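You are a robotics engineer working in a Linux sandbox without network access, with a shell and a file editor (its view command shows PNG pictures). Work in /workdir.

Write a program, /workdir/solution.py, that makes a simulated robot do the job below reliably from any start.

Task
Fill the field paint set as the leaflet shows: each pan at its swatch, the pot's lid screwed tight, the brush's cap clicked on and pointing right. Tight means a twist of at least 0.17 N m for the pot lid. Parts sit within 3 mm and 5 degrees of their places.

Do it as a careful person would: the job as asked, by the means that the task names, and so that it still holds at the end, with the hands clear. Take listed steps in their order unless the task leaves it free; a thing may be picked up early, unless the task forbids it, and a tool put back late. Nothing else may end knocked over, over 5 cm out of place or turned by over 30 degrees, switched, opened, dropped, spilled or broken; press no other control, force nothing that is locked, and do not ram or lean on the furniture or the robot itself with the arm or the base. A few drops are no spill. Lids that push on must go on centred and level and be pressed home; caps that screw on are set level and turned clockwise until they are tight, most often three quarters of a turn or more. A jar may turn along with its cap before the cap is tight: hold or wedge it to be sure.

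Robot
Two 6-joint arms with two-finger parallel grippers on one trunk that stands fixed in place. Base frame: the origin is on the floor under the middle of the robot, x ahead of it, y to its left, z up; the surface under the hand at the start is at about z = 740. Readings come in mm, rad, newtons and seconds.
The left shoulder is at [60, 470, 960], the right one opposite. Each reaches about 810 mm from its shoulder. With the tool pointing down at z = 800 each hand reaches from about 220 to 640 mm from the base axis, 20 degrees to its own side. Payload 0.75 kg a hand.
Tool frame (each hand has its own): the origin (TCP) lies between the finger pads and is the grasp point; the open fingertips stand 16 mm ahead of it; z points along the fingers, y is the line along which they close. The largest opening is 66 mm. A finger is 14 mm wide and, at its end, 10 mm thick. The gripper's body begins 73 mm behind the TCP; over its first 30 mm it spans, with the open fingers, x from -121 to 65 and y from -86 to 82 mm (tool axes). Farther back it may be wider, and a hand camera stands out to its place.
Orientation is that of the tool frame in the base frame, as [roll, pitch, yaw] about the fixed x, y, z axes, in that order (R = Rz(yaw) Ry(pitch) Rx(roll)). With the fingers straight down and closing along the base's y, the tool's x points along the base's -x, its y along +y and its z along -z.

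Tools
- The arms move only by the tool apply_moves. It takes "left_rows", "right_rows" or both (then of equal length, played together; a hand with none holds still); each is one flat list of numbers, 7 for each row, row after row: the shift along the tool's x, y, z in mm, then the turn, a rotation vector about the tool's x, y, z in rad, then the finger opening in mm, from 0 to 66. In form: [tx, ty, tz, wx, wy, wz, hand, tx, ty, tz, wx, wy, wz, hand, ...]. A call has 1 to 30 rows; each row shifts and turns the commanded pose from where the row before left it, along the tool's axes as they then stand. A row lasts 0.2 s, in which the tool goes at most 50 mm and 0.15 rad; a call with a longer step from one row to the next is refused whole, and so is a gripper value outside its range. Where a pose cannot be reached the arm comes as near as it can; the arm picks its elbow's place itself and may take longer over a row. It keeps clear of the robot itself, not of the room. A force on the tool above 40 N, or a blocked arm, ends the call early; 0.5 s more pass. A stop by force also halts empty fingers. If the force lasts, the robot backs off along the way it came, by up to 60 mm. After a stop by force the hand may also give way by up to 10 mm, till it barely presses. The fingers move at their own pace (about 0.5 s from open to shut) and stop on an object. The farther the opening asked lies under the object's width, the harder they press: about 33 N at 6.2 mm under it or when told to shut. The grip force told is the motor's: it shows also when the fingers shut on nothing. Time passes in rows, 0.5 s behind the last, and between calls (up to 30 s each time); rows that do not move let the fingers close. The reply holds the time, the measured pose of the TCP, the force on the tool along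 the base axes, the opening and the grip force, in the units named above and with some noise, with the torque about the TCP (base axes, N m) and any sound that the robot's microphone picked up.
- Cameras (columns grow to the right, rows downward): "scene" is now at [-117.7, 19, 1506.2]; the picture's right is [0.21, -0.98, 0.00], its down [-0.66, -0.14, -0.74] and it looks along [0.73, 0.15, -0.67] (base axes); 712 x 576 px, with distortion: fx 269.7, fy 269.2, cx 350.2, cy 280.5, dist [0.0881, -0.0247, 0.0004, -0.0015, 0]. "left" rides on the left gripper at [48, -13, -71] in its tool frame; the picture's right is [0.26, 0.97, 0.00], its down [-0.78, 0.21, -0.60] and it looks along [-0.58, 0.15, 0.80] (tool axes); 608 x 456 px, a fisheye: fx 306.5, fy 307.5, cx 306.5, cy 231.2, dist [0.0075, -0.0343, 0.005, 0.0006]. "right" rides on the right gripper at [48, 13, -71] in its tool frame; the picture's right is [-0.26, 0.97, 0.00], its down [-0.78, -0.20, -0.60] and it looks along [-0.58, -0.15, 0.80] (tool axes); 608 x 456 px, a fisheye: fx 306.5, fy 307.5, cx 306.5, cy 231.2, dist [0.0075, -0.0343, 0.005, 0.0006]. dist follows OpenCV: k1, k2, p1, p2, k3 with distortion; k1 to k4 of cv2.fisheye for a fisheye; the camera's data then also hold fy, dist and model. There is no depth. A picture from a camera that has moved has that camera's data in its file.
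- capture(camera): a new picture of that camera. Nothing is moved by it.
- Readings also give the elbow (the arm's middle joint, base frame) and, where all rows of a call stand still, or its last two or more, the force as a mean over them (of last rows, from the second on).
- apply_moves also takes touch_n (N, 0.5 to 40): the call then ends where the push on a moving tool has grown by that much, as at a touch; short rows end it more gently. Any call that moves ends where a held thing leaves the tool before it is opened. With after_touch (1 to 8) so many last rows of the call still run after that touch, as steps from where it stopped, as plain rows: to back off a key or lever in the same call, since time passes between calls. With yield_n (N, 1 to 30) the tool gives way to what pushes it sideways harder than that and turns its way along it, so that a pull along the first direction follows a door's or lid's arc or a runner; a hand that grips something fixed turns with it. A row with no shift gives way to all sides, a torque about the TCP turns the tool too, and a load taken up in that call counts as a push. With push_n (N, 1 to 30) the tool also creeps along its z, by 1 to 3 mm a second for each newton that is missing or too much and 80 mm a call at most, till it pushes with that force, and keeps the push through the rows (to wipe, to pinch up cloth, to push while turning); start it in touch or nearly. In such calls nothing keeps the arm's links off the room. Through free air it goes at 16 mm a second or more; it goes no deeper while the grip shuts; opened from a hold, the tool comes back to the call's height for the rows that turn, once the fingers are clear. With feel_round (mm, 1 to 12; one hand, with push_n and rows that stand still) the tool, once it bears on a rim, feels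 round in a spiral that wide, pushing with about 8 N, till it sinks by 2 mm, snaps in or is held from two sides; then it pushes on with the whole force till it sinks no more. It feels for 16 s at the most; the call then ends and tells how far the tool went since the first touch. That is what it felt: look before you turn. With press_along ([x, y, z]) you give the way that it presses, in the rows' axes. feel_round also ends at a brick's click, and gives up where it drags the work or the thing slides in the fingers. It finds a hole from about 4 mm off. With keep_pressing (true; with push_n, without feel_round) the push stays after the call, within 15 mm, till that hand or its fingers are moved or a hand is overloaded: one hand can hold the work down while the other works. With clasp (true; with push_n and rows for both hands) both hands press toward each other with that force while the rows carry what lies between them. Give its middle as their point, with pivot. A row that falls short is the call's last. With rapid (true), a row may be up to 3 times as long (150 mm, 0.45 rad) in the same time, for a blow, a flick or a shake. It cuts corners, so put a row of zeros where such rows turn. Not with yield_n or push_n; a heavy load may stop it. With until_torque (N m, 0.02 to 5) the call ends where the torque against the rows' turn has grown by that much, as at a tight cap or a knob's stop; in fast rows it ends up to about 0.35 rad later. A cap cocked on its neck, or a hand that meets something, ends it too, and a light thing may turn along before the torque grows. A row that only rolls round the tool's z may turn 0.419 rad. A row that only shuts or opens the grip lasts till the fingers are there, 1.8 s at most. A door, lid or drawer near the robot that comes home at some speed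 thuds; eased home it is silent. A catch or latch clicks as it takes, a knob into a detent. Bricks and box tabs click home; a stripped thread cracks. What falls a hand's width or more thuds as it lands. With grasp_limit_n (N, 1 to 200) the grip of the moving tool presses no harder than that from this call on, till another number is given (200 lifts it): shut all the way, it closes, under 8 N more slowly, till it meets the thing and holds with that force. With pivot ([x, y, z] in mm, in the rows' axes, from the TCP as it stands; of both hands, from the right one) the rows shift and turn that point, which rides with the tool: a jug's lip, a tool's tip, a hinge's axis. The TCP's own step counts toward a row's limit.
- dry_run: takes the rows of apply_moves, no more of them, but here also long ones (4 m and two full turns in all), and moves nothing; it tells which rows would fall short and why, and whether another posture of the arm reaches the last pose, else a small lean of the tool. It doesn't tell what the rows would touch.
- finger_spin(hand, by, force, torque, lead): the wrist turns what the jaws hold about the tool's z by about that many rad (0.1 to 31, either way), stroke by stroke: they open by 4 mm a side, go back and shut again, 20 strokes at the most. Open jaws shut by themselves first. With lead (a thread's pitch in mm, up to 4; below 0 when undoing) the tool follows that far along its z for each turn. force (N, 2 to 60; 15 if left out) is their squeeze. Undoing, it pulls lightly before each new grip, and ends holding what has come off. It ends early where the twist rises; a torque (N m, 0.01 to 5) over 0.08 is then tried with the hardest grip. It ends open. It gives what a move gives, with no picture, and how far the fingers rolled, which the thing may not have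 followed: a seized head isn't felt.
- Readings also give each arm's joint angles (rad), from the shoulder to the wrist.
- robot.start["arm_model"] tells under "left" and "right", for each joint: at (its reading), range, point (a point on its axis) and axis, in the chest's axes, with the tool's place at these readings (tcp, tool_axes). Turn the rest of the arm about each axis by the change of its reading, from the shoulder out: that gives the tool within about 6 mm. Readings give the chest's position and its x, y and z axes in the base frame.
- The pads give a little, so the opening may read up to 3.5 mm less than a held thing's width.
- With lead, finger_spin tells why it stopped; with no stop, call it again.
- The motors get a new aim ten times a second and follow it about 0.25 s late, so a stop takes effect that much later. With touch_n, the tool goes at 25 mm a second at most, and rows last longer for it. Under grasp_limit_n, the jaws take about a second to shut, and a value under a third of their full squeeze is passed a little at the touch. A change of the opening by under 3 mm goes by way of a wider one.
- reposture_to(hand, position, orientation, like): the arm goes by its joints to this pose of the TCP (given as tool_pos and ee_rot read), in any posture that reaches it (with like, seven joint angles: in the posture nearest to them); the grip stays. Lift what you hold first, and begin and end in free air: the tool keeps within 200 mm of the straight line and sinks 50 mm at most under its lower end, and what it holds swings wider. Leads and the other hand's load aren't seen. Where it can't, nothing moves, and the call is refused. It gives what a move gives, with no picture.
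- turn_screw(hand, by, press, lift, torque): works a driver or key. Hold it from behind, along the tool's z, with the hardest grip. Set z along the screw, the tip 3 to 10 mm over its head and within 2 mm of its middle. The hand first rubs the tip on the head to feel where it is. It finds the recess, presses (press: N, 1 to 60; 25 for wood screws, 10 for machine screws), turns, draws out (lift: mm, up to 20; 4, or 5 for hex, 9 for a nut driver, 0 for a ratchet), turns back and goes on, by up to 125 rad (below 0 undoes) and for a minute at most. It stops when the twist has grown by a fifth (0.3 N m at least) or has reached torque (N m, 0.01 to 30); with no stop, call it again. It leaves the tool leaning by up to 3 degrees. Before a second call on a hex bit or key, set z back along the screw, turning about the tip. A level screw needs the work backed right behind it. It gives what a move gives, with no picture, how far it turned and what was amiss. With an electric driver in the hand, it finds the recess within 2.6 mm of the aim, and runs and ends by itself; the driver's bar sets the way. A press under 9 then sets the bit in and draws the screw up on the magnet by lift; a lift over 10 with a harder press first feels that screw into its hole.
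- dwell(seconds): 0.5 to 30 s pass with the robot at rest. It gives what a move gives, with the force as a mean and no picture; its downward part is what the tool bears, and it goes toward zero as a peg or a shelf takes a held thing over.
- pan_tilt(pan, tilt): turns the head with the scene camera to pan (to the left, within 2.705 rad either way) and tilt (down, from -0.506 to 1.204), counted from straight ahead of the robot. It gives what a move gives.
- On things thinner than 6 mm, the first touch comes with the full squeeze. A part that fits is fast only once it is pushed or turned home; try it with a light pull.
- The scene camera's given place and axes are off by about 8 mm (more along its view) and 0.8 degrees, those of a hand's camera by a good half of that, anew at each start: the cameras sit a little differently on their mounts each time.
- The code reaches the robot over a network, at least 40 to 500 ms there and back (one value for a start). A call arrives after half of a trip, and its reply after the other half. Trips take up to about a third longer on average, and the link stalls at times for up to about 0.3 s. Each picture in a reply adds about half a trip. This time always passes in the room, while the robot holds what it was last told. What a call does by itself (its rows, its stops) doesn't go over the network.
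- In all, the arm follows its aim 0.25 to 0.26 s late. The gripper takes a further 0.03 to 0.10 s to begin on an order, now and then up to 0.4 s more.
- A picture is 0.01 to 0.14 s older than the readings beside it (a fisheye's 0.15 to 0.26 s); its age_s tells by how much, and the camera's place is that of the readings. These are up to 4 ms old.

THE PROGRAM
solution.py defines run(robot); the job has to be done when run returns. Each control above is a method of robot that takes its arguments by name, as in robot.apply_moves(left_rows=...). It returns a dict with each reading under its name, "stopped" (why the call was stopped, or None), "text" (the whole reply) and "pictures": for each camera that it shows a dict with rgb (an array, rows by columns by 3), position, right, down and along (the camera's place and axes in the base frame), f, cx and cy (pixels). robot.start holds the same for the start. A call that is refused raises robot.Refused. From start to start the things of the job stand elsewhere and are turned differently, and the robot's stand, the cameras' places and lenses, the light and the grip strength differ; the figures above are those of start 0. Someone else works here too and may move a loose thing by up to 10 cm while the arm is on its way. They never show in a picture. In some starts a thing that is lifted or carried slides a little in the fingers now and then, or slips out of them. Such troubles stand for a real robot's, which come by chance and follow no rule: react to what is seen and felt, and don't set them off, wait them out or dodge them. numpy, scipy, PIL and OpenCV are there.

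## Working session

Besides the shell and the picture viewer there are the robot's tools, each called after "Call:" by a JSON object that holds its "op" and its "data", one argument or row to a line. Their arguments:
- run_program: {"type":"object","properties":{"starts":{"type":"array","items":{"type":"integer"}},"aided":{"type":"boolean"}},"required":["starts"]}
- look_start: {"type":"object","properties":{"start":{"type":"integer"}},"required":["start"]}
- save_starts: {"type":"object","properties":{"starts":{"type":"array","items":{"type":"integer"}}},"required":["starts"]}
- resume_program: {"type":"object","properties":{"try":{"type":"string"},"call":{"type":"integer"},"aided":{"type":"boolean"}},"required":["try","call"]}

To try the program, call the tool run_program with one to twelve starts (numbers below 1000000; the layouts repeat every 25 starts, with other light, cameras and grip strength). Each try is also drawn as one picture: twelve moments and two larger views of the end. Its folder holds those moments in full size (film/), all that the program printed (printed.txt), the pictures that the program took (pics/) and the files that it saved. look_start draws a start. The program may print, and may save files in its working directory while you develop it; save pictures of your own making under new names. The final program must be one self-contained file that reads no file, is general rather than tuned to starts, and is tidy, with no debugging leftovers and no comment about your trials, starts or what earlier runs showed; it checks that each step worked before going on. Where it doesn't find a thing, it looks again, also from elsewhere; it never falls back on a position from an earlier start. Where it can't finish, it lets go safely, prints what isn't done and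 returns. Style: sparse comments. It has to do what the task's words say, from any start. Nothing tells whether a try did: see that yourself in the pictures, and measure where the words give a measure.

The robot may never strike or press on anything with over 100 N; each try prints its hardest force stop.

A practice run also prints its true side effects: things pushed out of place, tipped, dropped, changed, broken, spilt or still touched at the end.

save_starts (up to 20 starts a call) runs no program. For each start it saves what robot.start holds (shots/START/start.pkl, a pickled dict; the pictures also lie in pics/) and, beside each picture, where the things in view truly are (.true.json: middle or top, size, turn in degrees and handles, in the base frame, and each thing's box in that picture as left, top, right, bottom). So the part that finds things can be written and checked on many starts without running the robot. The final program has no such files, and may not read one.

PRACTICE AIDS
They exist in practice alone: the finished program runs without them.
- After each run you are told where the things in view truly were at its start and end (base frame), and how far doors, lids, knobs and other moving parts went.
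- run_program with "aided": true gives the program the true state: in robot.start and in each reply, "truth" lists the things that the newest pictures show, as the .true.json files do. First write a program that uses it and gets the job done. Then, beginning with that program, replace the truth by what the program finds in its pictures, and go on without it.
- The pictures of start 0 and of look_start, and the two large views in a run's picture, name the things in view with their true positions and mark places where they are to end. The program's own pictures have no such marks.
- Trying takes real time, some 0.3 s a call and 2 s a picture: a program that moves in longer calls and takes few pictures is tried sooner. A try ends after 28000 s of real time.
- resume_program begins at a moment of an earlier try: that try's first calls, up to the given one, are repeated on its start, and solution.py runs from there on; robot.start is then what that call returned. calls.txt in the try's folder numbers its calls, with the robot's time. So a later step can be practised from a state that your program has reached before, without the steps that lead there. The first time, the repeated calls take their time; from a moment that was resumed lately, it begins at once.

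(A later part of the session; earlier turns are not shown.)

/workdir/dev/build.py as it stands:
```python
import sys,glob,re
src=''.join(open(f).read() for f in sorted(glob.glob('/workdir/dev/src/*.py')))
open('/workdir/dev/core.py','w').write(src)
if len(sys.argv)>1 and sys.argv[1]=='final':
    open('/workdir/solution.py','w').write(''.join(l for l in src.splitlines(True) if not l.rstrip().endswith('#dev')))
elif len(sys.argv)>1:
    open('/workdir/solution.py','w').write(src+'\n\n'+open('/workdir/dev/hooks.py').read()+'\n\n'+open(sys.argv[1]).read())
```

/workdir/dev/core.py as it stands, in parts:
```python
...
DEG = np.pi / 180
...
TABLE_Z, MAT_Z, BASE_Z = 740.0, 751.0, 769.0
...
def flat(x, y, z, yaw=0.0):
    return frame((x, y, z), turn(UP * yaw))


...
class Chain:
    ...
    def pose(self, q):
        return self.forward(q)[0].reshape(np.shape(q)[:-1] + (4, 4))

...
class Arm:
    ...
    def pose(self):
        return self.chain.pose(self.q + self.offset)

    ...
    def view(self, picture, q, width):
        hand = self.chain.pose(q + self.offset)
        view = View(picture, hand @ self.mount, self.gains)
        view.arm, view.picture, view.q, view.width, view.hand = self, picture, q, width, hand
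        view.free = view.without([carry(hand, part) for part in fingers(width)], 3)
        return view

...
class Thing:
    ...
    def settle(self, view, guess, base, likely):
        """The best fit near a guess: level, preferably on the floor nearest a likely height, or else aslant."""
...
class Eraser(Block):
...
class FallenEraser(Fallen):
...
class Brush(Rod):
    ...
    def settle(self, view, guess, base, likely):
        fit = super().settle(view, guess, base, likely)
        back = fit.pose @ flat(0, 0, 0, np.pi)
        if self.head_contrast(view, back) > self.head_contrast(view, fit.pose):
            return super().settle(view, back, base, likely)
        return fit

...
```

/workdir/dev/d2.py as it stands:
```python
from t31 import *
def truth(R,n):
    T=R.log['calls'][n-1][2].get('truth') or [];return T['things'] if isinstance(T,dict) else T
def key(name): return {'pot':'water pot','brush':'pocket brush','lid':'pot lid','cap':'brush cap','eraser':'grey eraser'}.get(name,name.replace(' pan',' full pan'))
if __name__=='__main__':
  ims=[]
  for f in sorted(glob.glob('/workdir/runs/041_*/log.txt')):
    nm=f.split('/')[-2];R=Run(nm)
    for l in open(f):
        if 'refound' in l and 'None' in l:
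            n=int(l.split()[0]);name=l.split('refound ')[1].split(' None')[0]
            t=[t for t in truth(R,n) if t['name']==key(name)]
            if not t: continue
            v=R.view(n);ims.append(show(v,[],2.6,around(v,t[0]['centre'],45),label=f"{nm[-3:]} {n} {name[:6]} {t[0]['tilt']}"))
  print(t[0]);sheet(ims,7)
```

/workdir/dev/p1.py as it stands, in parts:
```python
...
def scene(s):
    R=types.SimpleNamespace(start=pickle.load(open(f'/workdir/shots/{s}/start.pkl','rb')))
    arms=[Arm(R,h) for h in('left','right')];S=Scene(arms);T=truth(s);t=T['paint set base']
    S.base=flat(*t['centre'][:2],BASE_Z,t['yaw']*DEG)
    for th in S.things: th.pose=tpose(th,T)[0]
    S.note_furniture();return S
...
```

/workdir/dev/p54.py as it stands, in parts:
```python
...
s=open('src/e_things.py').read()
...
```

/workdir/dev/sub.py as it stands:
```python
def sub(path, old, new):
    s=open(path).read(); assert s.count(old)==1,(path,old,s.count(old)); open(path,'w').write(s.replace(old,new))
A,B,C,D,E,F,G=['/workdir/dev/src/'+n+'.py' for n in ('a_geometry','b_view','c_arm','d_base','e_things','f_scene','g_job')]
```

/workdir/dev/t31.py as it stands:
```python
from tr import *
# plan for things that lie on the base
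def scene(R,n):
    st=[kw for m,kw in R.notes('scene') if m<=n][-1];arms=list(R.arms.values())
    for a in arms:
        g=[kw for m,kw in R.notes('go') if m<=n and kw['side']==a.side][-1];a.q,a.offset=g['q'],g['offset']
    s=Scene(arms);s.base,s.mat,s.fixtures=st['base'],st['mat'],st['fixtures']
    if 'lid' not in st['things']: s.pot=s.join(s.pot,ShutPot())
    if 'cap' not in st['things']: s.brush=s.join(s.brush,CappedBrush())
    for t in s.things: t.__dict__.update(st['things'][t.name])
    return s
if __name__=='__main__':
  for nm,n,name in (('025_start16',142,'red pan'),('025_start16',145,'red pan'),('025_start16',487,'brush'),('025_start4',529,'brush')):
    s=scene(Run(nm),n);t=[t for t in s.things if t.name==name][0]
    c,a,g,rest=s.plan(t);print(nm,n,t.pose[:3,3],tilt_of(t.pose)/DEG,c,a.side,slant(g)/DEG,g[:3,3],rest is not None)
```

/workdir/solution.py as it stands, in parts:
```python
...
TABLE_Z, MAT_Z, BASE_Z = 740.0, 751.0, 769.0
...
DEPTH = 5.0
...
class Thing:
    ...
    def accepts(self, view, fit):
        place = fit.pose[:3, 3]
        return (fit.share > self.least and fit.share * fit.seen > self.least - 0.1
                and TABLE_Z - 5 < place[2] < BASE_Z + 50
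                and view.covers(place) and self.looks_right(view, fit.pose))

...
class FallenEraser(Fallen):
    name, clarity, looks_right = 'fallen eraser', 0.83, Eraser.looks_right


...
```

```bash
cd /workdir/dev; cp final_044.py ../solution.py; for s in 302 307 309 312 318 320; do echo == $s; grep -E "DROP|TOPPLED|topple|seek|TROUBLE|==|spot|found|set down" ../runs/047_start$s/log.txt | cut -c1-170; done
```

```text
== 302
 44  164s     spot fallen eraser [ 541.23 -349.78  756.49] -122.41 0.12 0.90 1.00
 49  172s   set down fallen eraser [ 390.81 -279.06  770.1 ] -45.00
 56  180s     spot fallen eraser [ 387.56 -275.49  758.68] -43.94 0.09 0.47 1.00
 57  182s   TOPPLED True [([394.0, -285.0, 769.0], -135.0, 90)]
 57  182s == eraser
 57  182s   seek eraser 2
 60  188s   found [(np.float64(35.8), array([ 395.32, -284.45,  769.14]), 0.918918918918919)]
 62  201s     spot fallen eraser [ 396.05 -284.71  768.11] 134.07 0.30 0.92 1.00
 67  211s   set down fallen eraser [ 342.81 -231.06  762.39] -45.00
 74  221s     spot fallen eraser [ 358.55 -251.6   758.09] -44.26 0.06 0.47 0.43
 74  222s == eraser
 74  222s   seek eraser 2
 76  227s == eraser
 78  231s     spot eraser [ 346.19 -233.19  756.08] 44.61 0.10 0.96 1.00
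 96  253s == eraser
 98  257s     spot eraser [363.25 -83.99 771.15] -91.44 0.38 0.90 1.00
113  275s == pot
115  284s     spot pot [ 291.92 -305.84  771.02] -4.42 0.12 0.92 1.00
132  313s == lid
134  319s     spot lid [ 436.01 -239.98  756.79] 4.35 0.08 1.00 1.00
145  333s   DROP lid [([482.0, -98.0, 768.0], -143.0, 36)]
145  333s   TROUBLE dropped
147  334s == lid
147  334s   seek lid 0
152  345s     spot lid [484.5  -96.68 768.76] 5.08 35.74 0.88 1.00
160  356s   set down lid [ 438.81 -231.06  757.  ] 90.00
167  366s     spot lid [ 439.71 -232.1   757.83] 91.60 0.25 0.99 1.00
167  366s == lid
169  369s     spot lid [ 439.81 -232.38  756.65] 87.49 0.07 1.00 1.00
== 307
 44  161s     spot fallen eraser [ 556.27 -254.27  758.08] 170.78 0.01 0.90 1.00
 49  170s   set down fallen eraser [ 449.58 -151.95  764.4 ] 135.00
 56  178s     spot fallen eraser [ 446.64 -148.69  754.55] 134.35 42.38 0.80 1.00
 57  179s   TOPPLED False [([455.0, -158.0, 763.0], 142.0, 90)]
 57  179s == eraser
 57  179s   seek eraser 2
 59  186s   found [(np.float64(24.0), array([ 455.2 , -154.69,  763.36]), 0.9195402298850575)]
 61  195s     spot fallen eraser [ 455.79 -157.51  753.48] 134.59 0.35 0.92 1.00
 69  212s   TROUBLE the fingers did not get down beside the fallen eraser
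 71  215s == eraser
 71  215s   seek eraser 2
 73  219s   found [(np.float64(35.8), array([ 454.01, -157.84,  761.6 ]), 0.9032258064516129)]
 75  227s     spot fallen eraser [ 450.13 -160.43  756.23] 135.06 0.59 0.77 1.00
 77  235s     spot fallen eraser [ 450.02 -160.05  757.46] 135.26 0.59 0.89 1.00
 79  241s   TROUBLE the fingers did not get down beside the fallen eraser
 81  244s == eraser
 81  244s   seek eraser 2
 83  249s   found [(np.float64(35.8), array([ 453.55, -151.61,  767.88]), 0.9054054054054054)]
 85  257s     spot fallen eraser [ 453.45 -152.25  770.62] 136.17 0.66 0.82 1.00
 90  268s   set down fallen eraser [ 377.58 -151.95  762.39] -90.00
 98  279s     spot fallen eraser [ 377.27 -152.6   754.38] -90.72 87.88 0.97 1.00
 98  279s == eraser
 98  279s   seek eraser 2
100  283s == eraser
102  287s     spot eraser [ 376.52 -151.7   757.46] 0.05 0.14 0.93 1.00
117  308s == pot
119  320s     spot pot [ 309.34 -180.59  772.07] -5.58 0.49 0.71 1.00
138  349s == lid
140  353s     spot lid [ 437.64 -251.33  758.16] -6.59 0.16 0.99 1.00
150  366s   DROP lid [([463.0, -83.0, 774.0], 154.0, 11)]
150  366s   TROUBLE dropped
152  367s == lid
152  367s   seek lid 0
156  377s     spot lid [462.28 -81.16 774.48] -9.79 9.23 0.90 1.00
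== 309
 40  143s     spot fallen eraser [ 484.86 -311.18  756.55] 14.62 0.18 0.93 1.00
 47  155s   set down fallen eraser [ 450.6 -224.1  758. ] 22.50
 54  162s     spot fallen eraser [ 450.22 -224.86  756.58] 22.53 0.17 0.93 1.00
 55  163s   TOPPLED False [([444.0, -225.0, 758.0], 22.0, 0)]
 55  163s == eraser
 55  163s   seek eraser 2
 57  167s == eraser
 59  171s     spot eraser [ 450.22 -224.78  757.16] 22.33 0.14 0.91 1.00
 78  195s == pot
 80  206s     spot pot [ 350.11 -274.3   770.67] 1.27 0.20 0.98 1.00
 97  238s == lid
 99  243s     spot lid [ 414.28 -268.46  756.01] 4.40 0.06 1.00 1.00
109  259s   DROP lid [([429.0, -63.0, 771.0], 116.0, 45)]
109  259s   TROUBLE dropped
111  260s == lid
111  260s   seek lid 0
115  270s     spot lid [435.99 -62.08 770.24] -0.43 44.82 0.93 1.00
120  282s   set down lid [ 426.6 -224.1  757. ] 67.50
127  291s     spot lid [ 427.91 -223.56  757.31] 65.90 0.32 1.00 1.00
127  291s == lid
129  295s     spot lid [ 428.11 -224.47  756.21] 69.90 0.09 1.00 1.00
== 312
 40  149s     spot fallen eraser [ 465.05 -176.08  755.56] 147.98 0.03 0.97 1.00
 45  164s   set down fallen eraser [ 461.01 -173.69  764.4 ] 135.00
 52  171s     spot fallen eraser [ 465.34 -178.12  764.71] 135.63 74.66 0.71 1.00
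 53  173s   TOPPLED False [([465.0, -183.0, 763.0], 142.0, 90)]
 53  173s == eraser
 53  173s   seek eraser 2
 56  178s   found [(np.float64(24.0), array([ 466.52, -177.42,  763.17]), 0.8735632183908046)]
 58  188s     spot fallen eraser [ 466.47 -179.42  753.  ] 134.94 0.39 0.90 1.00
 66  210s   TROUBLE the fingers did not get down beside the fallen eraser
 68  212s == eraser
 68  212s   seek eraser 2
 84  250s   TROUBLE the eraser was not found
 84  250s == eraser
 84  250s   seek eraser 2
 88  258s   found [(np.float64(24.0), array([ 464.55, -177.23,  762.13]), 0.9125)]
 90  269s     spot fallen eraser [ 465.52 -178.37  761.6 ] 135.82 0.14 0.89 1.00
 95  279s   set down fallen eraser [ 389.01 -197.69  760.87] 90.00
102  287s     spot fallen eraser [ 389.39 -197.06  758.91] 91.03 89.38 0.91 1.00
102  287s == eraser
102  287s   seek eraser 2
104  293s == eraser
106  297s     spot eraser [ 386.9 -198.3  756.9] 90.75 0.11 0.94 1.00
122  316s == eraser
124  319s     spot eraser [312.34 -76.98 770.58] -88.90 0.31 0.80 1.00
141  339s == pot
143  350s     spot pot [ 243.41 -245.53  771.15] 5.19 0.36 0.90 1.00
160  379s == lid
162  382s     spot lid [ 447.43 -296.19  757.03] 0.40 0.08 1.00 1.00
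172  396s   DROP lid [([436.0, -134.0, 771.0], 170.0, 46)]
172  396s   TROUBLE dropped
174  397s == lid
174  397s   seek lid 0
178  406s     spot lid [ 436.83 -129.2   770.38] 0.68 44.90 0.98 1.00
183  414s   set down lid [ 461.01 -173.69  757.  ] -45.00
190  423s     spot lid [ 460.97 -171.95  757.54] -42.88 0.36 0.99 1.00
190  423s == lid
192  426s     spot lid [ 460.78 -171.47  756.75] -47.39 0.02 1.00 1.00
== 318
 44  160s     spot fallen eraser [ 598.24 -228.19  756.92] 173.88 0.02 0.94 1.00
 49  167s   set down fallen eraser [516.11 -64.26 764.4 ] 90.00
 56  174s     spot fallen eraser [516.5  -52.24 745.93] 88.50 35.93 0.71 1.00
 57  175s   TOPPLED False [([518.0, -70.0, 763.0], 123.0, 90)]
 57  175s == eraser
 57  175s   seek eraser 2
 59  181s   found [(np.float64(24.0), array([518.62, -70.52, 763.12]), 0.8840579710144928)]
 61  189s     spot fallen eraser [517.77 -70.57 760.72] 90.11 0.01 0.90 1.00
 66  201s   set down fallen eraser [516.11 -64.26 760.87] -90.00
 73  210s     spot fallen eraser [516.36 -61.9  759.69] -87.89 57.80 0.90 1.00
 73  210s == eraser
 73  210s   seek eraser 2
 75  215s == eraser
 77  219s     spot eraser [517.21 -68.58 758.29] 90.28 0.37 0.96 1.00
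 93  240s == pot
 95  251s     spot pot [ 362.62 -235.4   771.66] 7.48 0.28 0.85 1.00
111  285s == lid
113  289s     spot lid [ 463.58 -232.13  756.74] -0.59 0.11 1.00 1.00
125  305s   DROP lid [([487.0, -69.0, 768.0], 118.0, 34)]
125  305s   TROUBLE dropped
127  306s == lid
127  306s   seek lid 0
131  317s     spot lid [487.46 -68.67 768.51] -0.21 33.45 0.91 1.00
139  329s   set down lid [ 420.11 -160.26  757.  ] 90.00
146  338s     spot lid [ 420.83 -160.26  757.93] 87.46 0.44 0.86 1.00
146  338s == lid
148  342s     spot lid [ 421.16 -160.69  756.74] 91.35 0.08 1.00 1.00
== 320
 38  135s     spot fallen eraser [ 423.5  -264.69  751.99] -119.04 21.99 0.94 1.00
 40  140s     spot fallen eraser [ 424.06 -265.18  751.7 ] -120.11 24.22 0.92 1.00
 45  148s   set down fallen eraser [495.97  22.09 770.1 ] 180.00
 52  155s     spot fallen eraser [487.58  23.6  774.4 ] -172.30 80.40 0.68 1.00
 53  157s   TOPPLED True [([484.0, 24.0, 769.0], -80.0, 90)]
 53  157s == eraser
 53  157s   seek eraser 2
 56  162s   found [(np.float64(35.8), array([484.68,  20.58, 769.06]), 0.927536231884058)]
 60  175s     spot fallen eraser [484.94  23.77 766.48] 11.41 0.41 0.92 1.00
 69  189s   set down fallen eraser [495.97 -73.91 762.39] -90.00
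 76  198s     spot fallen eraser [497.91 -67.64 756.81] -90.48 73.18 0.68 1.00
 76  198s == eraser
 76  198s   seek eraser 2
 78  203s == eraser
 80  207s     spot eraser [497.89 -79.03 757.92] -0.04 0.28 0.91 1.00
 97  228s == pot
 99  241s     spot pot [ 325.55 -148.73  771.09] -0.94 0.34 0.91 1.00
115  275s == lid
117  279s     spot lid [ 416.69 -141.32  756.47] 1.69 0.11 1.00 1.00
127  293s   DROP lid [([432.0, -51.0, 771.0], 121.0, 47)]
127  293s   TROUBLE dropped
129  294s == lid
129  294s   seek lid 0
133  306s     spot lid [435.35 -50.97 770.51] 1.43 47.21 0.95 1.00
138  316s   set down lid [ 399.97 -121.91  757.  ] 90.00
145  323s     spot lid [ 401.62 -121.59  757.31] 93.31 0.27 0.86 1.00
145  323s == lid
147  329s     spot lid [ 401.97 -121.57  756.72] 89.90 0.08 1.00 1.00
```

```bash
cd /workdir/dev; export OMP_NUM_THREADS=1 OPENBLAS_NUM_THREADS=1; cat > z3.py <<'E'
from d2 import *
for nm,n,order,p,yaw in (('047_start307',61,[2,1,0],(455.2,-154.7,763.4),135),('047_start312',58,[2,1,0],(466.5,-177.4,763.2),135),('047_start312',90,[2,1,0],(464.5,-177.2,762.1),135),('047_start318',61,[2,1,0],(518.6,-70.5,763.1),90)):
    R=Run(nm);v=R.view(n);s=scene(R,n);t=FallenEraser(Eraser.size[order])
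    for fl in (MAT_Z,TABLE_Z):
        t.floors=(fl,);t.perches=()
        f=t.settle(v,flat(*p,yaw*DEG),s.base,fl);print(nm,n,fl,f.pose[:3,3].round(1),round(float(f.share),2),round(float(f.quality),2))
E
timeout 200 python3 z3.py
for d in $(ls -d ../runs/0[23][0-9]_* ../runs/04[0-3]_* ); do [ -f $d/log.txt ] && grep -H -E "slipped|not made out in the hand" $d/log.txt; done | sed 's/.*runs\///; s/log.txt//' | cut -c1-110 | tail -50; ls -d ../runs/0[23][0-9]_*/log.txt ../runs/04[0-3]_*/log.txt | wc -l
```

```text
047_start307 61 751.0 [ 455.2 -157.1  761.4] 0.89 0.72
047_start307 61 740.0 [ 455.8 -157.5  753.5] 0.92 0.83
047_start312 58 751.0 [ 466.2 -178.7  761.5] 0.9 0.75
047_start312 58 740.0 [ 466.5 -179.4  753. ] 0.9 0.86
047_start312 90 751.0 [ 465.5 -178.4  761.6] 0.89 0.78
047_start312 90 740.0 [ 465.6 -177.8  753.4] 0.76 0.7
047_start318 61 751.0 [517.8 -70.6 760.7] 0.9 0.66
047_start318 61 740.0 [518.1 -70.5 753. ] 0.88 0.75
021_start4/: 50  265s   TROUBLE the pot slipped from the hand
89
```

```bash
cd /workdir/runs; grep -h -E "STOPPED" 0[2-4][0-9]_*/log.txt | sed -E 's/^ *[0-9]+ +[0-9]+s //; s/[0-9.]+/N/g' | cut -c1-120 | sort | uniq -c | sort -rn | head; echo; grep -H -E "TROUBLE.*(left|slip|gone|lost)" 0[2-4][0-9]_*/log.txt | cut -c1-170 | head -50; for r in $(ls | cut -c1-3 | uniq | tail -28); do echo -n "$r:$(ls -d ${r}_* | wc -l)/$(ls ${r}_*/log.txt 2>/dev/null | wc -l) "; done
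```

```text
     46 STOPPED apply_moves stopped in row N (right hand): the torque grew by the amount asked; the commanded pose is now the me
      9 STOPPED apply_moves stopped in row N (left hand): the torque grew by the amount asked; the commanded pose is now the mea
      7 STOPPED apply_moves stopped in row N (left hand): the held thing left the tool; the commanded pose is now the measured o
      2 STOPPED apply_moves stopped in row N (right hand): the force on the tool passed its limit at N N (the readings are from 
      2 STOPPED apply_moves stopped in row N (left hand): the force on the tool passed its limit at N N (the readings are from a

021_start4/log.txt: 50  265s   TROUBLE the pot slipped from the hand
023_start3/log.txt:362 1195s   TROUBLE the right arm was stopped: stopped in row 19 (left hand): the held thing left the tool; the commanded pose is now the measured one
023_start3/log.txt:389 1305s   TROUBLE the right arm was stopped: stopped in row 13 (left hand): the held thing left the tool; the commanded pose is now the measured one
023_start3/log.txt:442 1531s   TROUBLE the right arm was stopped: stopped in row 13 (left hand): the held thing left the tool; the commanded pose is now the measured one
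023_start3/log.txt:469 1653s   TROUBLE the right arm was stopped: stopped in row 14 (left hand): the held thing left the tool; the commanded pose is now the measured one
023_start3/log.txt:525 1880s   TROUBLE the right arm was stopped: stopped in row 19 (left hand): the held thing left the tool; the commanded pose is now the measured one
023_start3/log.txt:606 2199s   TROUBLE the left hand cannot reach [ 306. -170.  775.]
023_start3/log.txt:625 2268s   TROUBLE the left hand cannot reach [ 306. -168.  776.]
023_start3/log.txt:647 2348s   TROUBLE the left hand cannot reach [ 306. -169.  776.]
023_start4/log.txt:419 1681s   TROUBLE the left hand cannot reach [426. -29. 809.]
026_start111/log.txt:302 1322s   TROUBLE the left arm was stopped: stopped in row 8 (left hand): the held thing left the tool; the commanded pose is now the measured one
026_start117/log.txt:393 1571s   TROUBLE the left arm was stopped: stopped in row 8 (left hand): the held thing left the tool; the commanded pose is now the measured one
041_start300/log.txt: 52  197s   TROUBLE the left arm was stopped: dropped
041_start300/log.txt: 65  212s   TROUBLE the left arm was stopped: dropped
041_start300/log.txt: 78  228s   TROUBLE the left arm was stopped: dropped
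041_start300/log.txt:106  261s   TROUBLE the left arm was stopped: dropped
041_start300/log.txt:134  301s   TROUBLE the left arm was stopped: dropped
041_start300/log.txt:151  330s   TROUBLE the left arm was stopped: dropped
041_start300/log.txt:164  347s   TROUBLE the left arm was stopped: dropped
041_start300/log.txt:206  425s   TROUBLE the left arm was stopped: dropped
041_start300/log.txt:247  508s   TROUBLE the left arm was stopped: dropped
041_start300/log.txt:262  538s   TROUBLE the left arm was stopped: dropped
041_start302/log.txt: 80  240s   TROUBLE the left arm was stopped: dropped
041_start302/log.txt:140  308s   TROUBLE the left arm was stopped: dropped
041_start302/log.txt:217  420s   TROUBLE the left arm was stopped: dropped
041_start302/log.txt:258  488s   TROUBLE the left arm was stopped: dropped
041_start302/log.txt:271  513s   TROUBLE the left arm was stopped: dropped
041_start305/log.txt: 52  199s   TROUBLE the left arm was stopped: dropped
041_start305/log.txt: 65  215s   TROUBLE the left arm was stopped: dropped
041_start305/log.txt: 78  232s   TROUBLE the left arm was stopped: dropped
041_start305/log.txt:108  266s   TROUBLE the left arm was stopped: dropped
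041_start305/log.txt:136  299s   TROUBLE the left arm was stopped: dropped
041_start305/log.txt:149  318s   TROUBLE the left arm was stopped: dropped
041_start305/log.txt:164  338s   TROUBLE the left arm was stopped: dropped
041_start305/log.txt:264  500s   TROUBLE the left arm was stopped: dropped
041_start305/log.txt:303  571s   TROUBLE the left arm was stopped: dropped
041_start305/log.txt:316  596s   TROUBLE the left arm was stopped: dropped
041_start308/log.txt: 82  249s   TROUBLE the left arm was stopped: dropped
041_start308/log.txt:136  317s   TROUBLE the left arm was stopped: dropped
041_start308/log.txt:214  421s   TROUBLE the left arm was stopped: dropped
041_start308/log.txt:256  498s   TROUBLE the left arm was stopped: dropped
041_start308/log.txt:271  539s   TROUBLE the left arm was stopped: dropped
041_start310/log.txt: 80  265s   TROUBLE the left arm was stopped: dropped
041_start310/log.txt:142  338s   TROUBLE the left arm was stopped: dropped
041_start310/log.txt:212  459s   TROUBLE the left arm was stopped: dropped
041_start313/log.txt: 76  240s   TROUBLE the left arm was stopped: dropped
041_start313/log.txt:132  306s   TROUBLE the left arm was stopped: dropped
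041_start313/log.txt:201  410s   TROUBLE the left arm was stopped: dropped
041_start313/log.txt:243  488s   TROUBLE the left arm was stopped: dropped
041_start313/log.txt:258  517s   TROUBLE the left arm was stopped: dropped
020:1/1 021:4/4 022:1/1 023:6/6 024:3/3 025:8/8 026:12/12 027:1/1 028:12/12 029:1/1 030:12/0 031:12/0 032:1/0 033:1/0 034:6/6 035:6/6 036:1/1 037:4/4 038:12/0 039:12/0 040:1/1 041:8/8 042:6/6 043:8/8 044:12/0 045:12/0 046:3/3 047:6/6 
```

```bash
cd /workdir/runs; grep -h -E "DROP|refound" 041_*/log.txt | grep -E "pot|lid|plate|brush|cap" | cut -c1-170 | head -60; sed -n 30,56p 021_start4/log.txt | cut -c1-200; cat ../dev/x21.py | head -50
```

```text
206  425s   DROP mixing plate row 4 hand [444.03 168.22 814.78] slant 2.46 [([530.0, 194.0, 766.0], 127.0, 21)]
210  429s   refound mixing plate (array([527.76, 197.44, 765.66]), np.float64(20.229481539876005)) plate [530.0, 194.0, 766.0] y127 t21
220  461s   DROP pot row 6 hand [357.87 -15.4  808.91] slant 5.39 [([358.0, -73.0, 771.0], 169.0, 0), ([457.0, -166.0, 757.0], 62.0, 0)]
224  466s   refound pot (array([357.62, -70.66, 770.52]), np.float64(0.5072175653566077)) pot [358.0, -73.0, 771.0] y169 t0 | lid [457.0, -166.0, 757.0] y62 t0
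233  483s   DROP lid row 15 hand [356.5   11.96 828.67] slant 0.23 [([372.0, -15.0, 775.0], 59.0, 0)]
236  489s   refound lid None lid [372.0, -15.0, 775.0] y59 t0
247  508s   DROP brush row 2 hand [348.8  196.29 796.15] slant 0.49 [([382.0, 242.0, 765.0], -94.0, 90), ([389.0, 306.0, 765.0], -94.0, 90)]
251  512s   refound brush (array([357.92, 246.13, 763.18]), np.float64(0.1870914279568105)) brush [382.0, 242.0, 765.0] y-94 t90 | cap [389.0, 306.0, 765.0] y-94 t90
262  538s   DROP cap row 12 hand [332.02 121.49 812.06] slant 5.24 [([373.0, 127.0, 770.0], -31.0, 90)]
266  543s   refound cap (array([371.51, 129.94, 768.58]), np.float64(0.07997565132215753)) cap [373.0, 127.0, 770.0] y-31 t90
217  420s   DROP mixing plate row 9 hand [428.88  18.87 807.23] slant 14.90 [([472.0, 58.0, 769.0], -12.0, 29)]
221  425s   refound mixing plate (array([473.36,  58.47, 766.82]), np.float64(28.141338188445868)) plate [472.0, 58.0, 769.0] y-12 t29
231  451s   DROP pot row 5 hand [ 333.35 -204.92  809.06] slant 5.81 [([305.0, -272.0, 771.0], 115.0, 0), ([435.0, -241.0, 757.0], 49.0, 0)]
235  455s   refound pot (array([ 306.96, -271.41,  770.17]), np.float64(0.03369879718792028)) pot [305.0, -272.0, 771.0] y115 t0 | lid [435.0, -241.0, 757.0] y49 t0
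244  469s   DROP lid row 12 hand [ 360.4  -143.45  826.49] slant 0.09 [([368.0, -158.0, 775.0], 45.0, 0)]
246  473s   refound lid (array([ 370.9 , -158.  ,  772.68]), np.float64(0.08579888849558365)) lid [368.0, -158.0, 775.0] y45 t0
258  488s   DROP brush row 8 hand [343.8    5.85 813.11] slant 10.82 [([356.0, 59.0, 757.0], 75.0, 90), ([381.0, 156.0, 765.0], -92.0, 90)]
262  492s   refound brush (array([335.03,  64.95, 758.15]), np.float64(0.4750713276052102)) brush [356.0, 59.0, 757.0] y75 t90 | cap [381.0, 156.0, 765.0] y-92 t90
271  513s   DROP cap row 2 hand [412.72 143.28 789.58] slant 0.18 [([381.0, 157.0, 765.0], -91.0, 90)]
275  517s   refound cap (array([382.86, 158.22, 764.49]), np.float64(0.05571024506014411)) cap [381.0, 157.0, 765.0] y-91 t90
264  500s   DROP mixing plate row 12 hand [369.9  115.74 802.31] slant 5.35 [([384.0, 154.0, 776.0], 94.0, 0)]
268  507s   refound mixing plate (array([389.04, 152.48, 775.82]), np.float64(0.1243534056288421)) plate [384.0, 154.0, 776.0] y94 t0
278  535s   DROP pot row 7 hand [362.73 -44.27 808.72] slant 5.22 [([329.0, -125.0, 771.0], 127.0, 95), ([439.0, -131.0, 757.0], -105.0, 0)]
282  540s   refound pot None pot [329.0, -125.0, 771.0] y127 t95 | lid [439.0, -131.0, 757.0] y-105 t0
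291  554s   DROP lid row 5 hand [412.96 -89.74 825.09] slant 0.76 [([438.0, -131.0, 757.0], -105.0, 0)]
293  557s   refound lid (array([ 443.05, -132.11,  754.56]), np.float64(0.0233749955457249)) lid [438.0, -131.0, 757.0] y-105 t0
303  571s   DROP brush row 10 hand [340.07  94.44 810.22] slant 6.72 [([351.0, 121.0, 772.0], -162.0, 97), ([375.0, 281.0, 765.0], -91.0, 90)]
307  576s   refound brush (array([344.87, 138.05, 769.89]), np.float64(0.08171054002284012)) brush [351.0, 121.0, 772.0] y-162 t97 | cap [375.0, 281.0, 765.0] y-91 t90
316  596s   DROP cap row 7 hand [442.29 229.27 791.91] slant 0.35 [([411.0, 251.0, 757.0], -54.0, 90)]
320  601s   refound cap (array([417.79, 249.56, 760.61]), np.float64(0.3153824949315031)) cap [411.0, 251.0, 757.0] y-54 t90
214  421s   DROP mixing plate row 4 hand [397.92 201.95 798.78] slant 9.40 [([431.0, 250.0, 747.0], -177.0, 0)]
218  426s   refound mixing plate (array([427.18, 254.48, 747.22]), np.float64(1.0016682772610284)) plate [431.0, 250.0, 747.0] y-177 t0
228  456s   DROP pot row 6 hand [ 308.43 -141.3   807.06] slant 3.69 [([342.0, -87.0, 32.0], -42.0, 116), ([441.0, -278.0, 757.0], 2.0, 0)]
232  462s   refound pot None pot [529.0, 43.0, 20.0] y-53 t95 | lid [441.0, -278.0, 757.0] y2 t0
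241  479s   DROP lid row 10 hand [ 328.16 -150.37  822.84] slant 0.45 [([374.0, -207.0, 757.0], 1.0, 0)]
243  482s   refound lid (array([ 378.68, -204.69,  755.78]), np.float64(0.03662837886755361)) lid [374.0, -207.0, 757.0] y1 t0
256  498s   DROP brush row 10 hand [275.19 -58.99 795.13] slant 9.59 [([326.0, -16.0, 771.0], -162.0, 88), ([322.0, 164.0, 765.0], -90.0, 90)]
261  506s   refound brush (array([320.07,   9.25, 770.09]), np.float64(0.03868174256203889)) brush [326.0, -16.0, 771.0] y-162 t88 | cap [322.0, 164.0, 765.0] y-90 t90
271  539s   DROP cap row 10 hand [375.5  112.4  792.53] slant 0.62 [([367.0, 118.0, 757.0], -33.0, 90)]
275  544s   refound cap (array([366.27, 122.63, 756.82]), np.float64(9.937104733358957)) cap [367.0, 118.0, 757.0] y-33 t90
212  459s   DROP mixing plate row 10 hand [364.09 105.9  801.74] slant 2.69 [([372.0, 161.0, 770.0], -6.0, 15)]
216  464s   refound mixing plate (array([377.65, 153.45, 769.81]), np.float64(14.886181880236634)) plate [372.0, 161.0, 770.0] y-6 t15
226  493s   DROP pot row 9 hand [ 364.64 -115.19  808.28] slant 6.13 [([361.0, -113.0, 788.0], 96.0, 15), ([448.0, -186.0, 757.0], -164.0, 0)]
230  499s   refound pot (array([ 361.69, -120.18,  788.99]), np.float64(14.036847132826583)) pot [361.0, -113.0, 788.0] y96 t15 | lid [448.0, -186.0, 757.0] y-164 t0
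241  518s   DROP lid row 8 hand [ 380.8  -129.07  844.49] slant 0.22 [([425.0, -166.0, 757.0], -165.0, 0)]
243  521s   refound lid (array([ 426.17, -174.74,  755.68]), np.float64(0.08817655884828278)) lid [425.0, -166.0, 757.0] y-165 t0
246  527s   refound brush (array([358.34, 124.84, 760.83]), np.float64(0.4212078374487598)) brush [374.0, 130.0, 765.0] y-91 t96 | cap [364.0, 194.0, 765.0] y-89 t90
248  533s   refound cap (array([369.45, 186.99, 764.26]), np.float64(0.07464625254026346)) cap [364.0, 194.0, 765.0] y-89 t90
201  410s   DROP mixing plate row 12 hand [316.87 -52.6  804.62] slant 7.73 [([356.0, -18.0, 776.0], 117.0, 0)]
206  417s   refound mixing plate (array([352.39, -12.81, 775.2 ]), np.float64(0.42898872846841957)) plate [356.0, -18.0, 776.0] y117 t0
218  450s   DROP pot row 3 hand [ 320.3  -209.7   808.31] slant 4.21 [([346.0, -271.0, 771.0], 81.0, 0), ([455.0, -286.0, 757.0], -106.0, 0)]
222  455s   refound pot (array([ 346.37, -267.02,  769.56]), np.float64(0.355505117539456)) pot [346.0, -271.0, 771.0] y81 t0 | lid [455.0, -286.0, 757.0] y-106 t0
231  471s   DROP lid row 13 hand [ 314.42 -189.37  827.6 ] slant 1.46 [([342.0, -211.0, 775.0], -105.0, 0)]
233  474s   refound lid None lid [342.0, -211.0, 775.0] y-105 t0
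243  488s   DROP brush row 8 hand [285.05 -56.3  800.76] slant 15.56 [([304.0, 9.0, 769.0], 23.0, 77), ([322.0, 164.0, 765.0], -90.0, 90)]
248  496s   refound brush (array([288.22,  35.9 , 755.24]), np.float64(7.917131504761424)) brush [304.0, 9.0, 769.0] y23 t77 | cap [322.0, 164.0, 765.0] y-90 t90
258  517s   DROP cap row 2 hand [364.55 119.07 793.81] slant 0.30 [([324.0, 165.0, 765.0], -91.0, 90)]
262  522s   refound cap (array([319.54, 168.92, 764.53]), np.float64(0.04513016606839092)) cap [324.0, 165.0, 765.0] y-91 t90
226  405s   DROP mixing plate row 10 hand [417.61 104.8  803.17] slant 5.45 [([479.0, 144.0, 767.0], 76.0, 13)]
230  409s   refound mixing plate (array([473.02, 147.03, 766.67]), np.float64(12.500421192638417)) plate [479.0, 144.0, 767.0] y76 t13
 66  338s     dip [0.88 0.05 5.09] [ 3.7  6.8 -1.9] 16.96
 70  344s     base [356.13 -91.95 768.94] 92.70 0.25 0.96 225
 70  344s   sits pot [ 0.17 -0.01  0.62] [-0.33 -0.64  0.22] 0.98 1.00 70
 70  344s == pot True
 70  344s == lid
 70  346s   plan lid right 2.99 lean 0.00 skew 0.00 None
 72  354s     spot lid [ 455.54 -245.16  758.2 ] 1.39 0.14 1.00 1.00
 72  357s   plan lid right 0.52 lean 0.00 skew 0.00 None
 74  362s     at grip [ 0.21 -0.64 -0.71] 0.71 [0.7 0.6 1.1]
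 75  364s     width 42.60 44.50
 77  369s     held [-0.09 -0.08 -0.3 ] [ 0.03 -0.18  0.  ] 1.00 0.72 77
 79  378s     held [ 0.04 -0.01 -0.14] [-0.   -0.1   0.01] 1.00 0.72 79
 79  378s     base [355.85 -91.66 769.06] 92.75 0.20 0.98 203
 80  381s     aim [ 0.52 -0.22 -1.26] [ 0.1  -0.19 -0.16]
 81  385s     cover [ 0.7  -0.1   0.56] [-1.7 -3.3  2.6] pot [371.0, -10.0, 784.0] y-43 t0 | lid [371.0, -10.0, 805.0] y-86 t0
 85  392s     base [355.89 -91.52 768.87] 92.65 0.20 0.97 243
 85  392s   sits lid [0.72 0.06 4.33] [-0.42 -0.75  0.43] 0.91 1.00 85
 87  401s     base [355.36 -92.26 769.11] 92.68 0.26 0.94 438
 87  401s   sits lid [-0.04  1.45  4.56] [0.7  0.22 1.1 ] 0.89 1.00 87
 87  401s    height 4.56
 89  404s     aim [1.11 0.17 1.55] [-0.09  0.02 -0.09]
 90  406s     aim [0.53 0.13 1.87] [ 0.45 -0.25  0.15]
 91  407s     aim [-1.18 -1.85 -2.77] [-0.39  0.23 -0.23]
 92  409s     aim [-0.06  0.55  0.76] [ 0.08 -0.02  0.18]
 95  433s     twist 0.10 turned 5.59 dz -2.30 [-1.8 -4.8 17.7] [-0.19  0.33  0.03] pot [372.0, -9.0, 784.0] y-53 t2 | lid [371.0, -9.0, 803.0] y-47 t2 []
102  455s     base [356.27 -90.86 768.89] 92.62 0.27 0.96 447
102  456s   sits lid [-0.12  0.85  2.55] [ 0.28 -0.57 -0.06] 0.89 1.00 102
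import random
DROP={'armed':False}
_play=Arm.play
def play(self,rows,**o):
    if DROP['armed'] and self.load and len(rows)>7:
        DROP['armed']=False
        k=random.randrange(2,min(len(rows),28)-3); w=self.width+5
        rows=[r if i<k else r[:6]+[min(66,w)] for i,r in enumerate(rows[:k+3])]+[[0.]*6+[min(66,w)]]*3
        name=self.load.name
        _play(self,rows); self.opening=min(66,w)
        self.command,self.way,self.doubt=self.chain.pose(self.q),np.zeros(6),1.0
        T=self.robot.capture(camera=self.side).get('truth') or []; T=T['things'] if isinstance(T,dict) else T
        say('  DROP',name,'row',k,'hand',self.pose[:3,3],'slant',slant(self.pose)/DEG,[(t['centre'],t['yaw'],t['tilt']) for t in T if name.split()[0] in t['name']])
        self.stopped='dropped'
        return
    _play(self,rows,**o)
Arm.play=play
def fill(self):
    s=self.scene
    for thing in s.things:
        say('==',thing.name)
        try:
            if thing is s.plate:
                g=Plate.grips; Plate.grips=lambda self:(lambda G:G[self.widths(G)<40] if not self.ribbed else G)(g(self)); thing.ribbed=False
                try:
                    arm,grip,rest=self.hover_over(thing); self.take(arm,thing,grip); thing.ribbed=True; self.set_down(arm,rest)
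                except Trouble as t: say('  TROUBLE ribs',t); self.recover()
                thing.ribbed=True
            if thing is s.cap: thing.mouth_seen=True
            arm,grip,rest=self.hover_over(thing); self.take(arm,thing,grip); DROP['armed']=True
            if rest is None: self.line_up(arm)
            self.set_down(arm,rest)
        except Trouble as t:
            say('  TROUBLE',t); self.recover(); DROP['armed']=False
            if thing.pose is None:
                v=next(self.lookouts(self.arms,thing.last_seen)); self.see_base(v); self.notice(v,[thing])
                say('  refound',thing.name,None if thing.pose is None else (thing.pose[:3,3],tilt_of(thing.pose)/DEG),self.tru(v.arm,thing.name.split()[0]))
    for a in self.arms: self.park(a)
    T=a.robot.capture(camera='scene')['truth']; T=T['things'] if isinstance(T,dict) else T
    for t in T: say('END',t['name'],t['centre'],t['yaw'],t['tilt'])
    raise RuntimeError('enough')
Job.fill=fill
run=logged(run)
```

```bash
cd /workdir/dev; export OMP_NUM_THREADS=1 OPENBLAS_NUM_THREADS=1; cat > p56.py <<'EOF'
from sub import *
sub(E,"""    name, clarity, looks_right = 'fallen eraser', 0.83, Eraser.looks_right
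""","""    \"\"\"Its narrow top tells little of its height, so it is never taken to stand lower than the mat.\"\"\"
    name, clarity, looks_right = 'fallen eraser', 0.83, Eraser.looks_right
    floors = MAT_Z, BASE_Z - DEPTH, BASE_Z
""")
EOF
python3 p56.py; python3 build.py; cat > z4.py <<'E'
from d2 import *
for nm,n,order,p,yaw in (('047_start307',61,[2,1,0],(455.2,-154.7,763.4),135),('047_start312',58,[2,1,0],(466.5,-177.4,763.2),135),('047_start312',90,[2,1,0],(464.5,-177.2,762.1),135),('047_start318',61,[2,1,0],(518.6,-70.5,763.1),90),('047_start302',62,[2,0,1],(395.3,-284.4,769.1),134),('047_start320',60,[2,0,1],(484.7,20.6,769.1),11),('047_start307',85,[2,0,1],(453.5,-151.6,767.9),136)):
    R=Run(nm);v=R.view(n);s=scene(R,n);t=FallenEraser(Eraser.size[order])
    f=t.settle(v,flat(*p,yaw*DEG),s.base,MAT_Z);print(nm,n,f.pose[:3,3].round(1),round(float(f.share),2),t.accepts(v,f),[x['centre'] for x in truth(R,n) if 'eraser' in x['name']])
E
timeout 200 python3 z4.py; python3 build.py final; python3 lint.py; cp ../solution.py final_048.py; cp -r src src_048; diff final_044.py final_048.py; grep -n -E "say\(|note\(|truth|open\(|pickle|#dev" ../solution.py
```

```text
047_start307 61 [ 455.2 -157.1  761.4] 0.89 True [[455.0, -158.0, 763.0]]
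047_start312 58 [ 466.2 -178.7  761.5] 0.9 True [[465.0, -183.0, 763.0]]
047_start312 90 [ 465.5 -178.4  761.6] 0.89 True [[465.0, -183.0, 763.0]]
047_start318 61 [517.8 -70.6 760.7] 0.9 True [[518.0, -70.0, 763.0]]
047_start302 62 [ 396.1 -284.7  768.1] 0.9 True [[394.0, -285.0, 769.0]]
047_start320 60 [484.9  23.8 766.5] 0.92 True [[484.0, 24.0, 769.0]]
047_start307 85 [ 453.5 -152.2  770.6] 0.82 True [[455.0, -155.0, 769.0]]
unused ['_', 'album', 'run']
undefined []
calibrate {'album'}
long []
2304 lines
8c8
< from itertools import chain, product
---
> from itertools import chain, islice, product
817c817
<         self.misses, self.front_seen = {'left': 0, 'right': 0}, False
---
>         self.misses, self.front_seen, self.searches = {'left': 0, 'right': 0}, False, 0
934a935,938
>     def guises(self):
>         """What it would look like had it fallen over."""
>         return []
> 
992c996
<         starts = [guess] if tilt_of(guess) > 0.1 else []
---
>         starts = [*self.leanings(view, guess, base)] + [guess] * int(tilt_of(guess) > 0.1)
995a1000
>         fits = [fit for fit in fits if fit.pose[2, 3] > BASE_Z - DEPTH or not on_base(base, fit.pose)]
998a1004,1016
>     def leanings(self, view, guess, base):
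>         """The poses about in line of sight with a guess in which it would lean on the nearest side of the base."""
>         place = carry(inv(base), guess[:3, 3])[:2]
>         side = (np.abs(place) - BASE_SIZE[:2] / 2).argmax()
>         outward = base[:3, side] * np.sign(place[side])
>         edge, along = base[:3, 3] + outward * BASE_SIZE[side] / 2, np.cross(UP, outward)
>         for angle in np.array([22, 33, 44, 55]) * DEG:
>             rotation = turn(along * angle) @ turn(UP * yaw_of(guess))
>             middle = view.on_level(view.project(guess[:3, 3]), MAT_Z - (self.solid @ rotation[2]).min())
>             gap = ((middle - edge) @ rotation[:, 2] - self.size[2] / 2) / np.sin(angle)
>             if self.flat_top and abs(gap) < 12:
>                 yield from (frame(middle - gap * outward + aside * along, rotation) for aside in (0, -6, 6))
> 
1035a1054,1056
>     def guises(self):
>         return [FallenPan(self.size[order]) for order in ([0, 1, 2], [2, 1, 0], [2, 0, 1])]
> 
1082a1104,1120
> class Eraser(Block):
>     name, size = 'eraser', np.array([24.0, 35.8, 14.0])
>     clarity, skews, rise = 0.63, SKEWS, 4.0
>     tilts = [(0.42, 0), (-0.42, 0), (0, 0.42), (0, -0.42)]
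> 
>     def guises(self):
>         return [FallenEraser(self.size[order]) for order in ([2, 1, 0], [2, 0, 1])]
> 
>     def looks_right(self, view, pose):
>         x, y, z = self.size / 2
>         _, saturation, value = colours_at(view, pose, x=(-x / 2, 0, x / 2), y=np.linspace(-0.61, 0.61, 4) * y, z=[z])
>         colours = [np.log(sample(view.image, view.project(carry(pose, ring(0, 0, z, radius)[:, :3]))) + 8)
>                    for radius in (x * 7 / 12, 30)]
>         blueness = [np.median(colour[:, 2] - colour[:, 1]) for colour in colours]
>         return np.median(saturation) < 0.28 and value.std() < 0.07 * value.mean() and blueness[0] > blueness[1] + 0.035
> 
> 
1084,1086c1122,1123
<     """A pan on its face, side or end, with a white top; its x runs away from a side that bears the paint."""
<     name, period, rounding, least, least_held = 'fallen pan', 2 * np.pi, 1.3, 0.64, 0
<     sizes, slides, levelness = Pan.size[np.array([(0, 1, 2), (2, 1, 0), (2, 0, 1)])], (), 0.28
---
>     """A box that has tipped over; a quarter turn about its y brings it nearer to right side up."""
>     least, least_held, slides, levelness = 0.64, 0, (), 0.28
1088c1125
<     two_faced, roll = True, frame(rotation=turn((0, 75 * DEG, 0)))
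---
>     roll = frame(rotation=turn((0, 75 * DEG, 0)))
1092,1093d1128
<         if size[2] == size.min():
<             self.period, self.two_faced = np.pi, False
1097c1132
<         """Free places on the mat, in the base's frame, with the pan rolled far enough to settle on its next face."""
---
>         """Free places on the mat, in the base's frame, with the box rolled far enough to settle on its next face."""
1106a1142,1157
> 
> class FallenEraser(Fallen):
>     """Its narrow top tells little of its height, so it is never taken to stand lower than the mat."""
>     name, clarity, looks_right = 'fallen eraser', 0.83, Eraser.looks_right
>     floors = MAT_Z, BASE_Z - DEPTH, BASE_Z
> 
> 
> class FallenPan(Fallen):
>     """A pan on its face, side or end, with a white top; its x runs away from a side that bears the paint."""
>     name, clarity, rounding = 'fallen pan', 0.72, 1.3
> 
>     def __init__(self, size):
>         if size[2] > size.min():
>             self.period, self.two_faced = 2 * np.pi, True
>         super().__init__(size)
> 
1116,1128d1166
< class Eraser(Block):
<     name, size = 'eraser', np.array([24.0, 35.8, 14.0])
<     clarity, skews, rise = 0.63, SKEWS, 4.0
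<     tilts = [(0.42, 0), (-0.42, 0), (0, 0.42), (0, -0.42)]
< 
<     def looks_right(self, view, pose):
<         _, saturation, value = colours_at(view, pose, x=(-6, 0, 6), y=(-11, -4, 4, 11), z=[7])
<         colours = [np.log(sample(view.image, view.project(carry(pose, ring(0, 0, 7, radius)[:, :3]))) + 8)
<                    for radius in (7, 30)]
<         blueness = [np.median(colour[:, 2] - colour[:, 1]) for colour in colours]
<         return np.median(saturation) < 0.28 and value.std() < 0.07 * value.mean() and blueness[0] > blueness[1] + 0.035
< 
< 
1214c1252,1253
<         return np.median(saturation) < 0.25 and value.max() < 0.6 * view.brightness and value.std() < 0.05
---
>         return (np.median(saturation) < 0.25 and np.median(value) < 0.65 * view.brightness
>                 and np.ptp(np.sort(value)[3:-1]) < 0.1)
1570a1610
> PATIENCE = 16
1740,1741c1780,1786
<         """Looks outward from where a thing was last seen. Gives the clearest guise that it shows in, or itself."""
<         for view in self.lookouts(self.arms, MIDDLE if thing.last_seen is None else thing.last_seen):
---
>         """Looks outward from where a thing was last seen, every fourth time over the whole table.
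> 
>         Gives the clearest guise that it shows in, or itself.
>         """
>         thing.searches += 1
>         views = self.lookouts(self.arms, MIDDLE if thing.last_seen is None else thing.last_seen)
>         for view in islice(views, None if thing.searches % 4 == 1 else 8):
1744c1789
<             seen = [guise for guise in guises if guise.pose is not None and guise.share > 0.72]
---
>             seen = [guise for guise in guises if guise.pose is not None and guise.share > guise.clarity]
2133,2136c2178,2181
<     def regain(self, pan):
<         """Looks for a lost pan; if it has fallen over, it is rolled a quarter turn toward paint side up."""
<         found = self.seek(pan, *map(Fallen, Fallen.sizes))
<         if found is not pan:
---
>     def regain(self, thing):
>         """Looks for a lost thing; if it has fallen over, it is rolled a quarter turn toward right side up."""
>         found = self.seek(thing, *thing.guises())
>         if found is not thing:
2140,2141c2185,2186
<                 pan.lose()
<                 pan.last_seen = found.last_seen
---
>                 thing.lose()
>                 thing.last_seen = found.last_seen
2169c2214
<         elif thing in scene.pans and thing.pose is None:
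---
>         elif thing.pose is None and thing.guises():
2178c2223
<             if thing.done:
---
>             if thing.done or thing.searches > PATIENCE:
```

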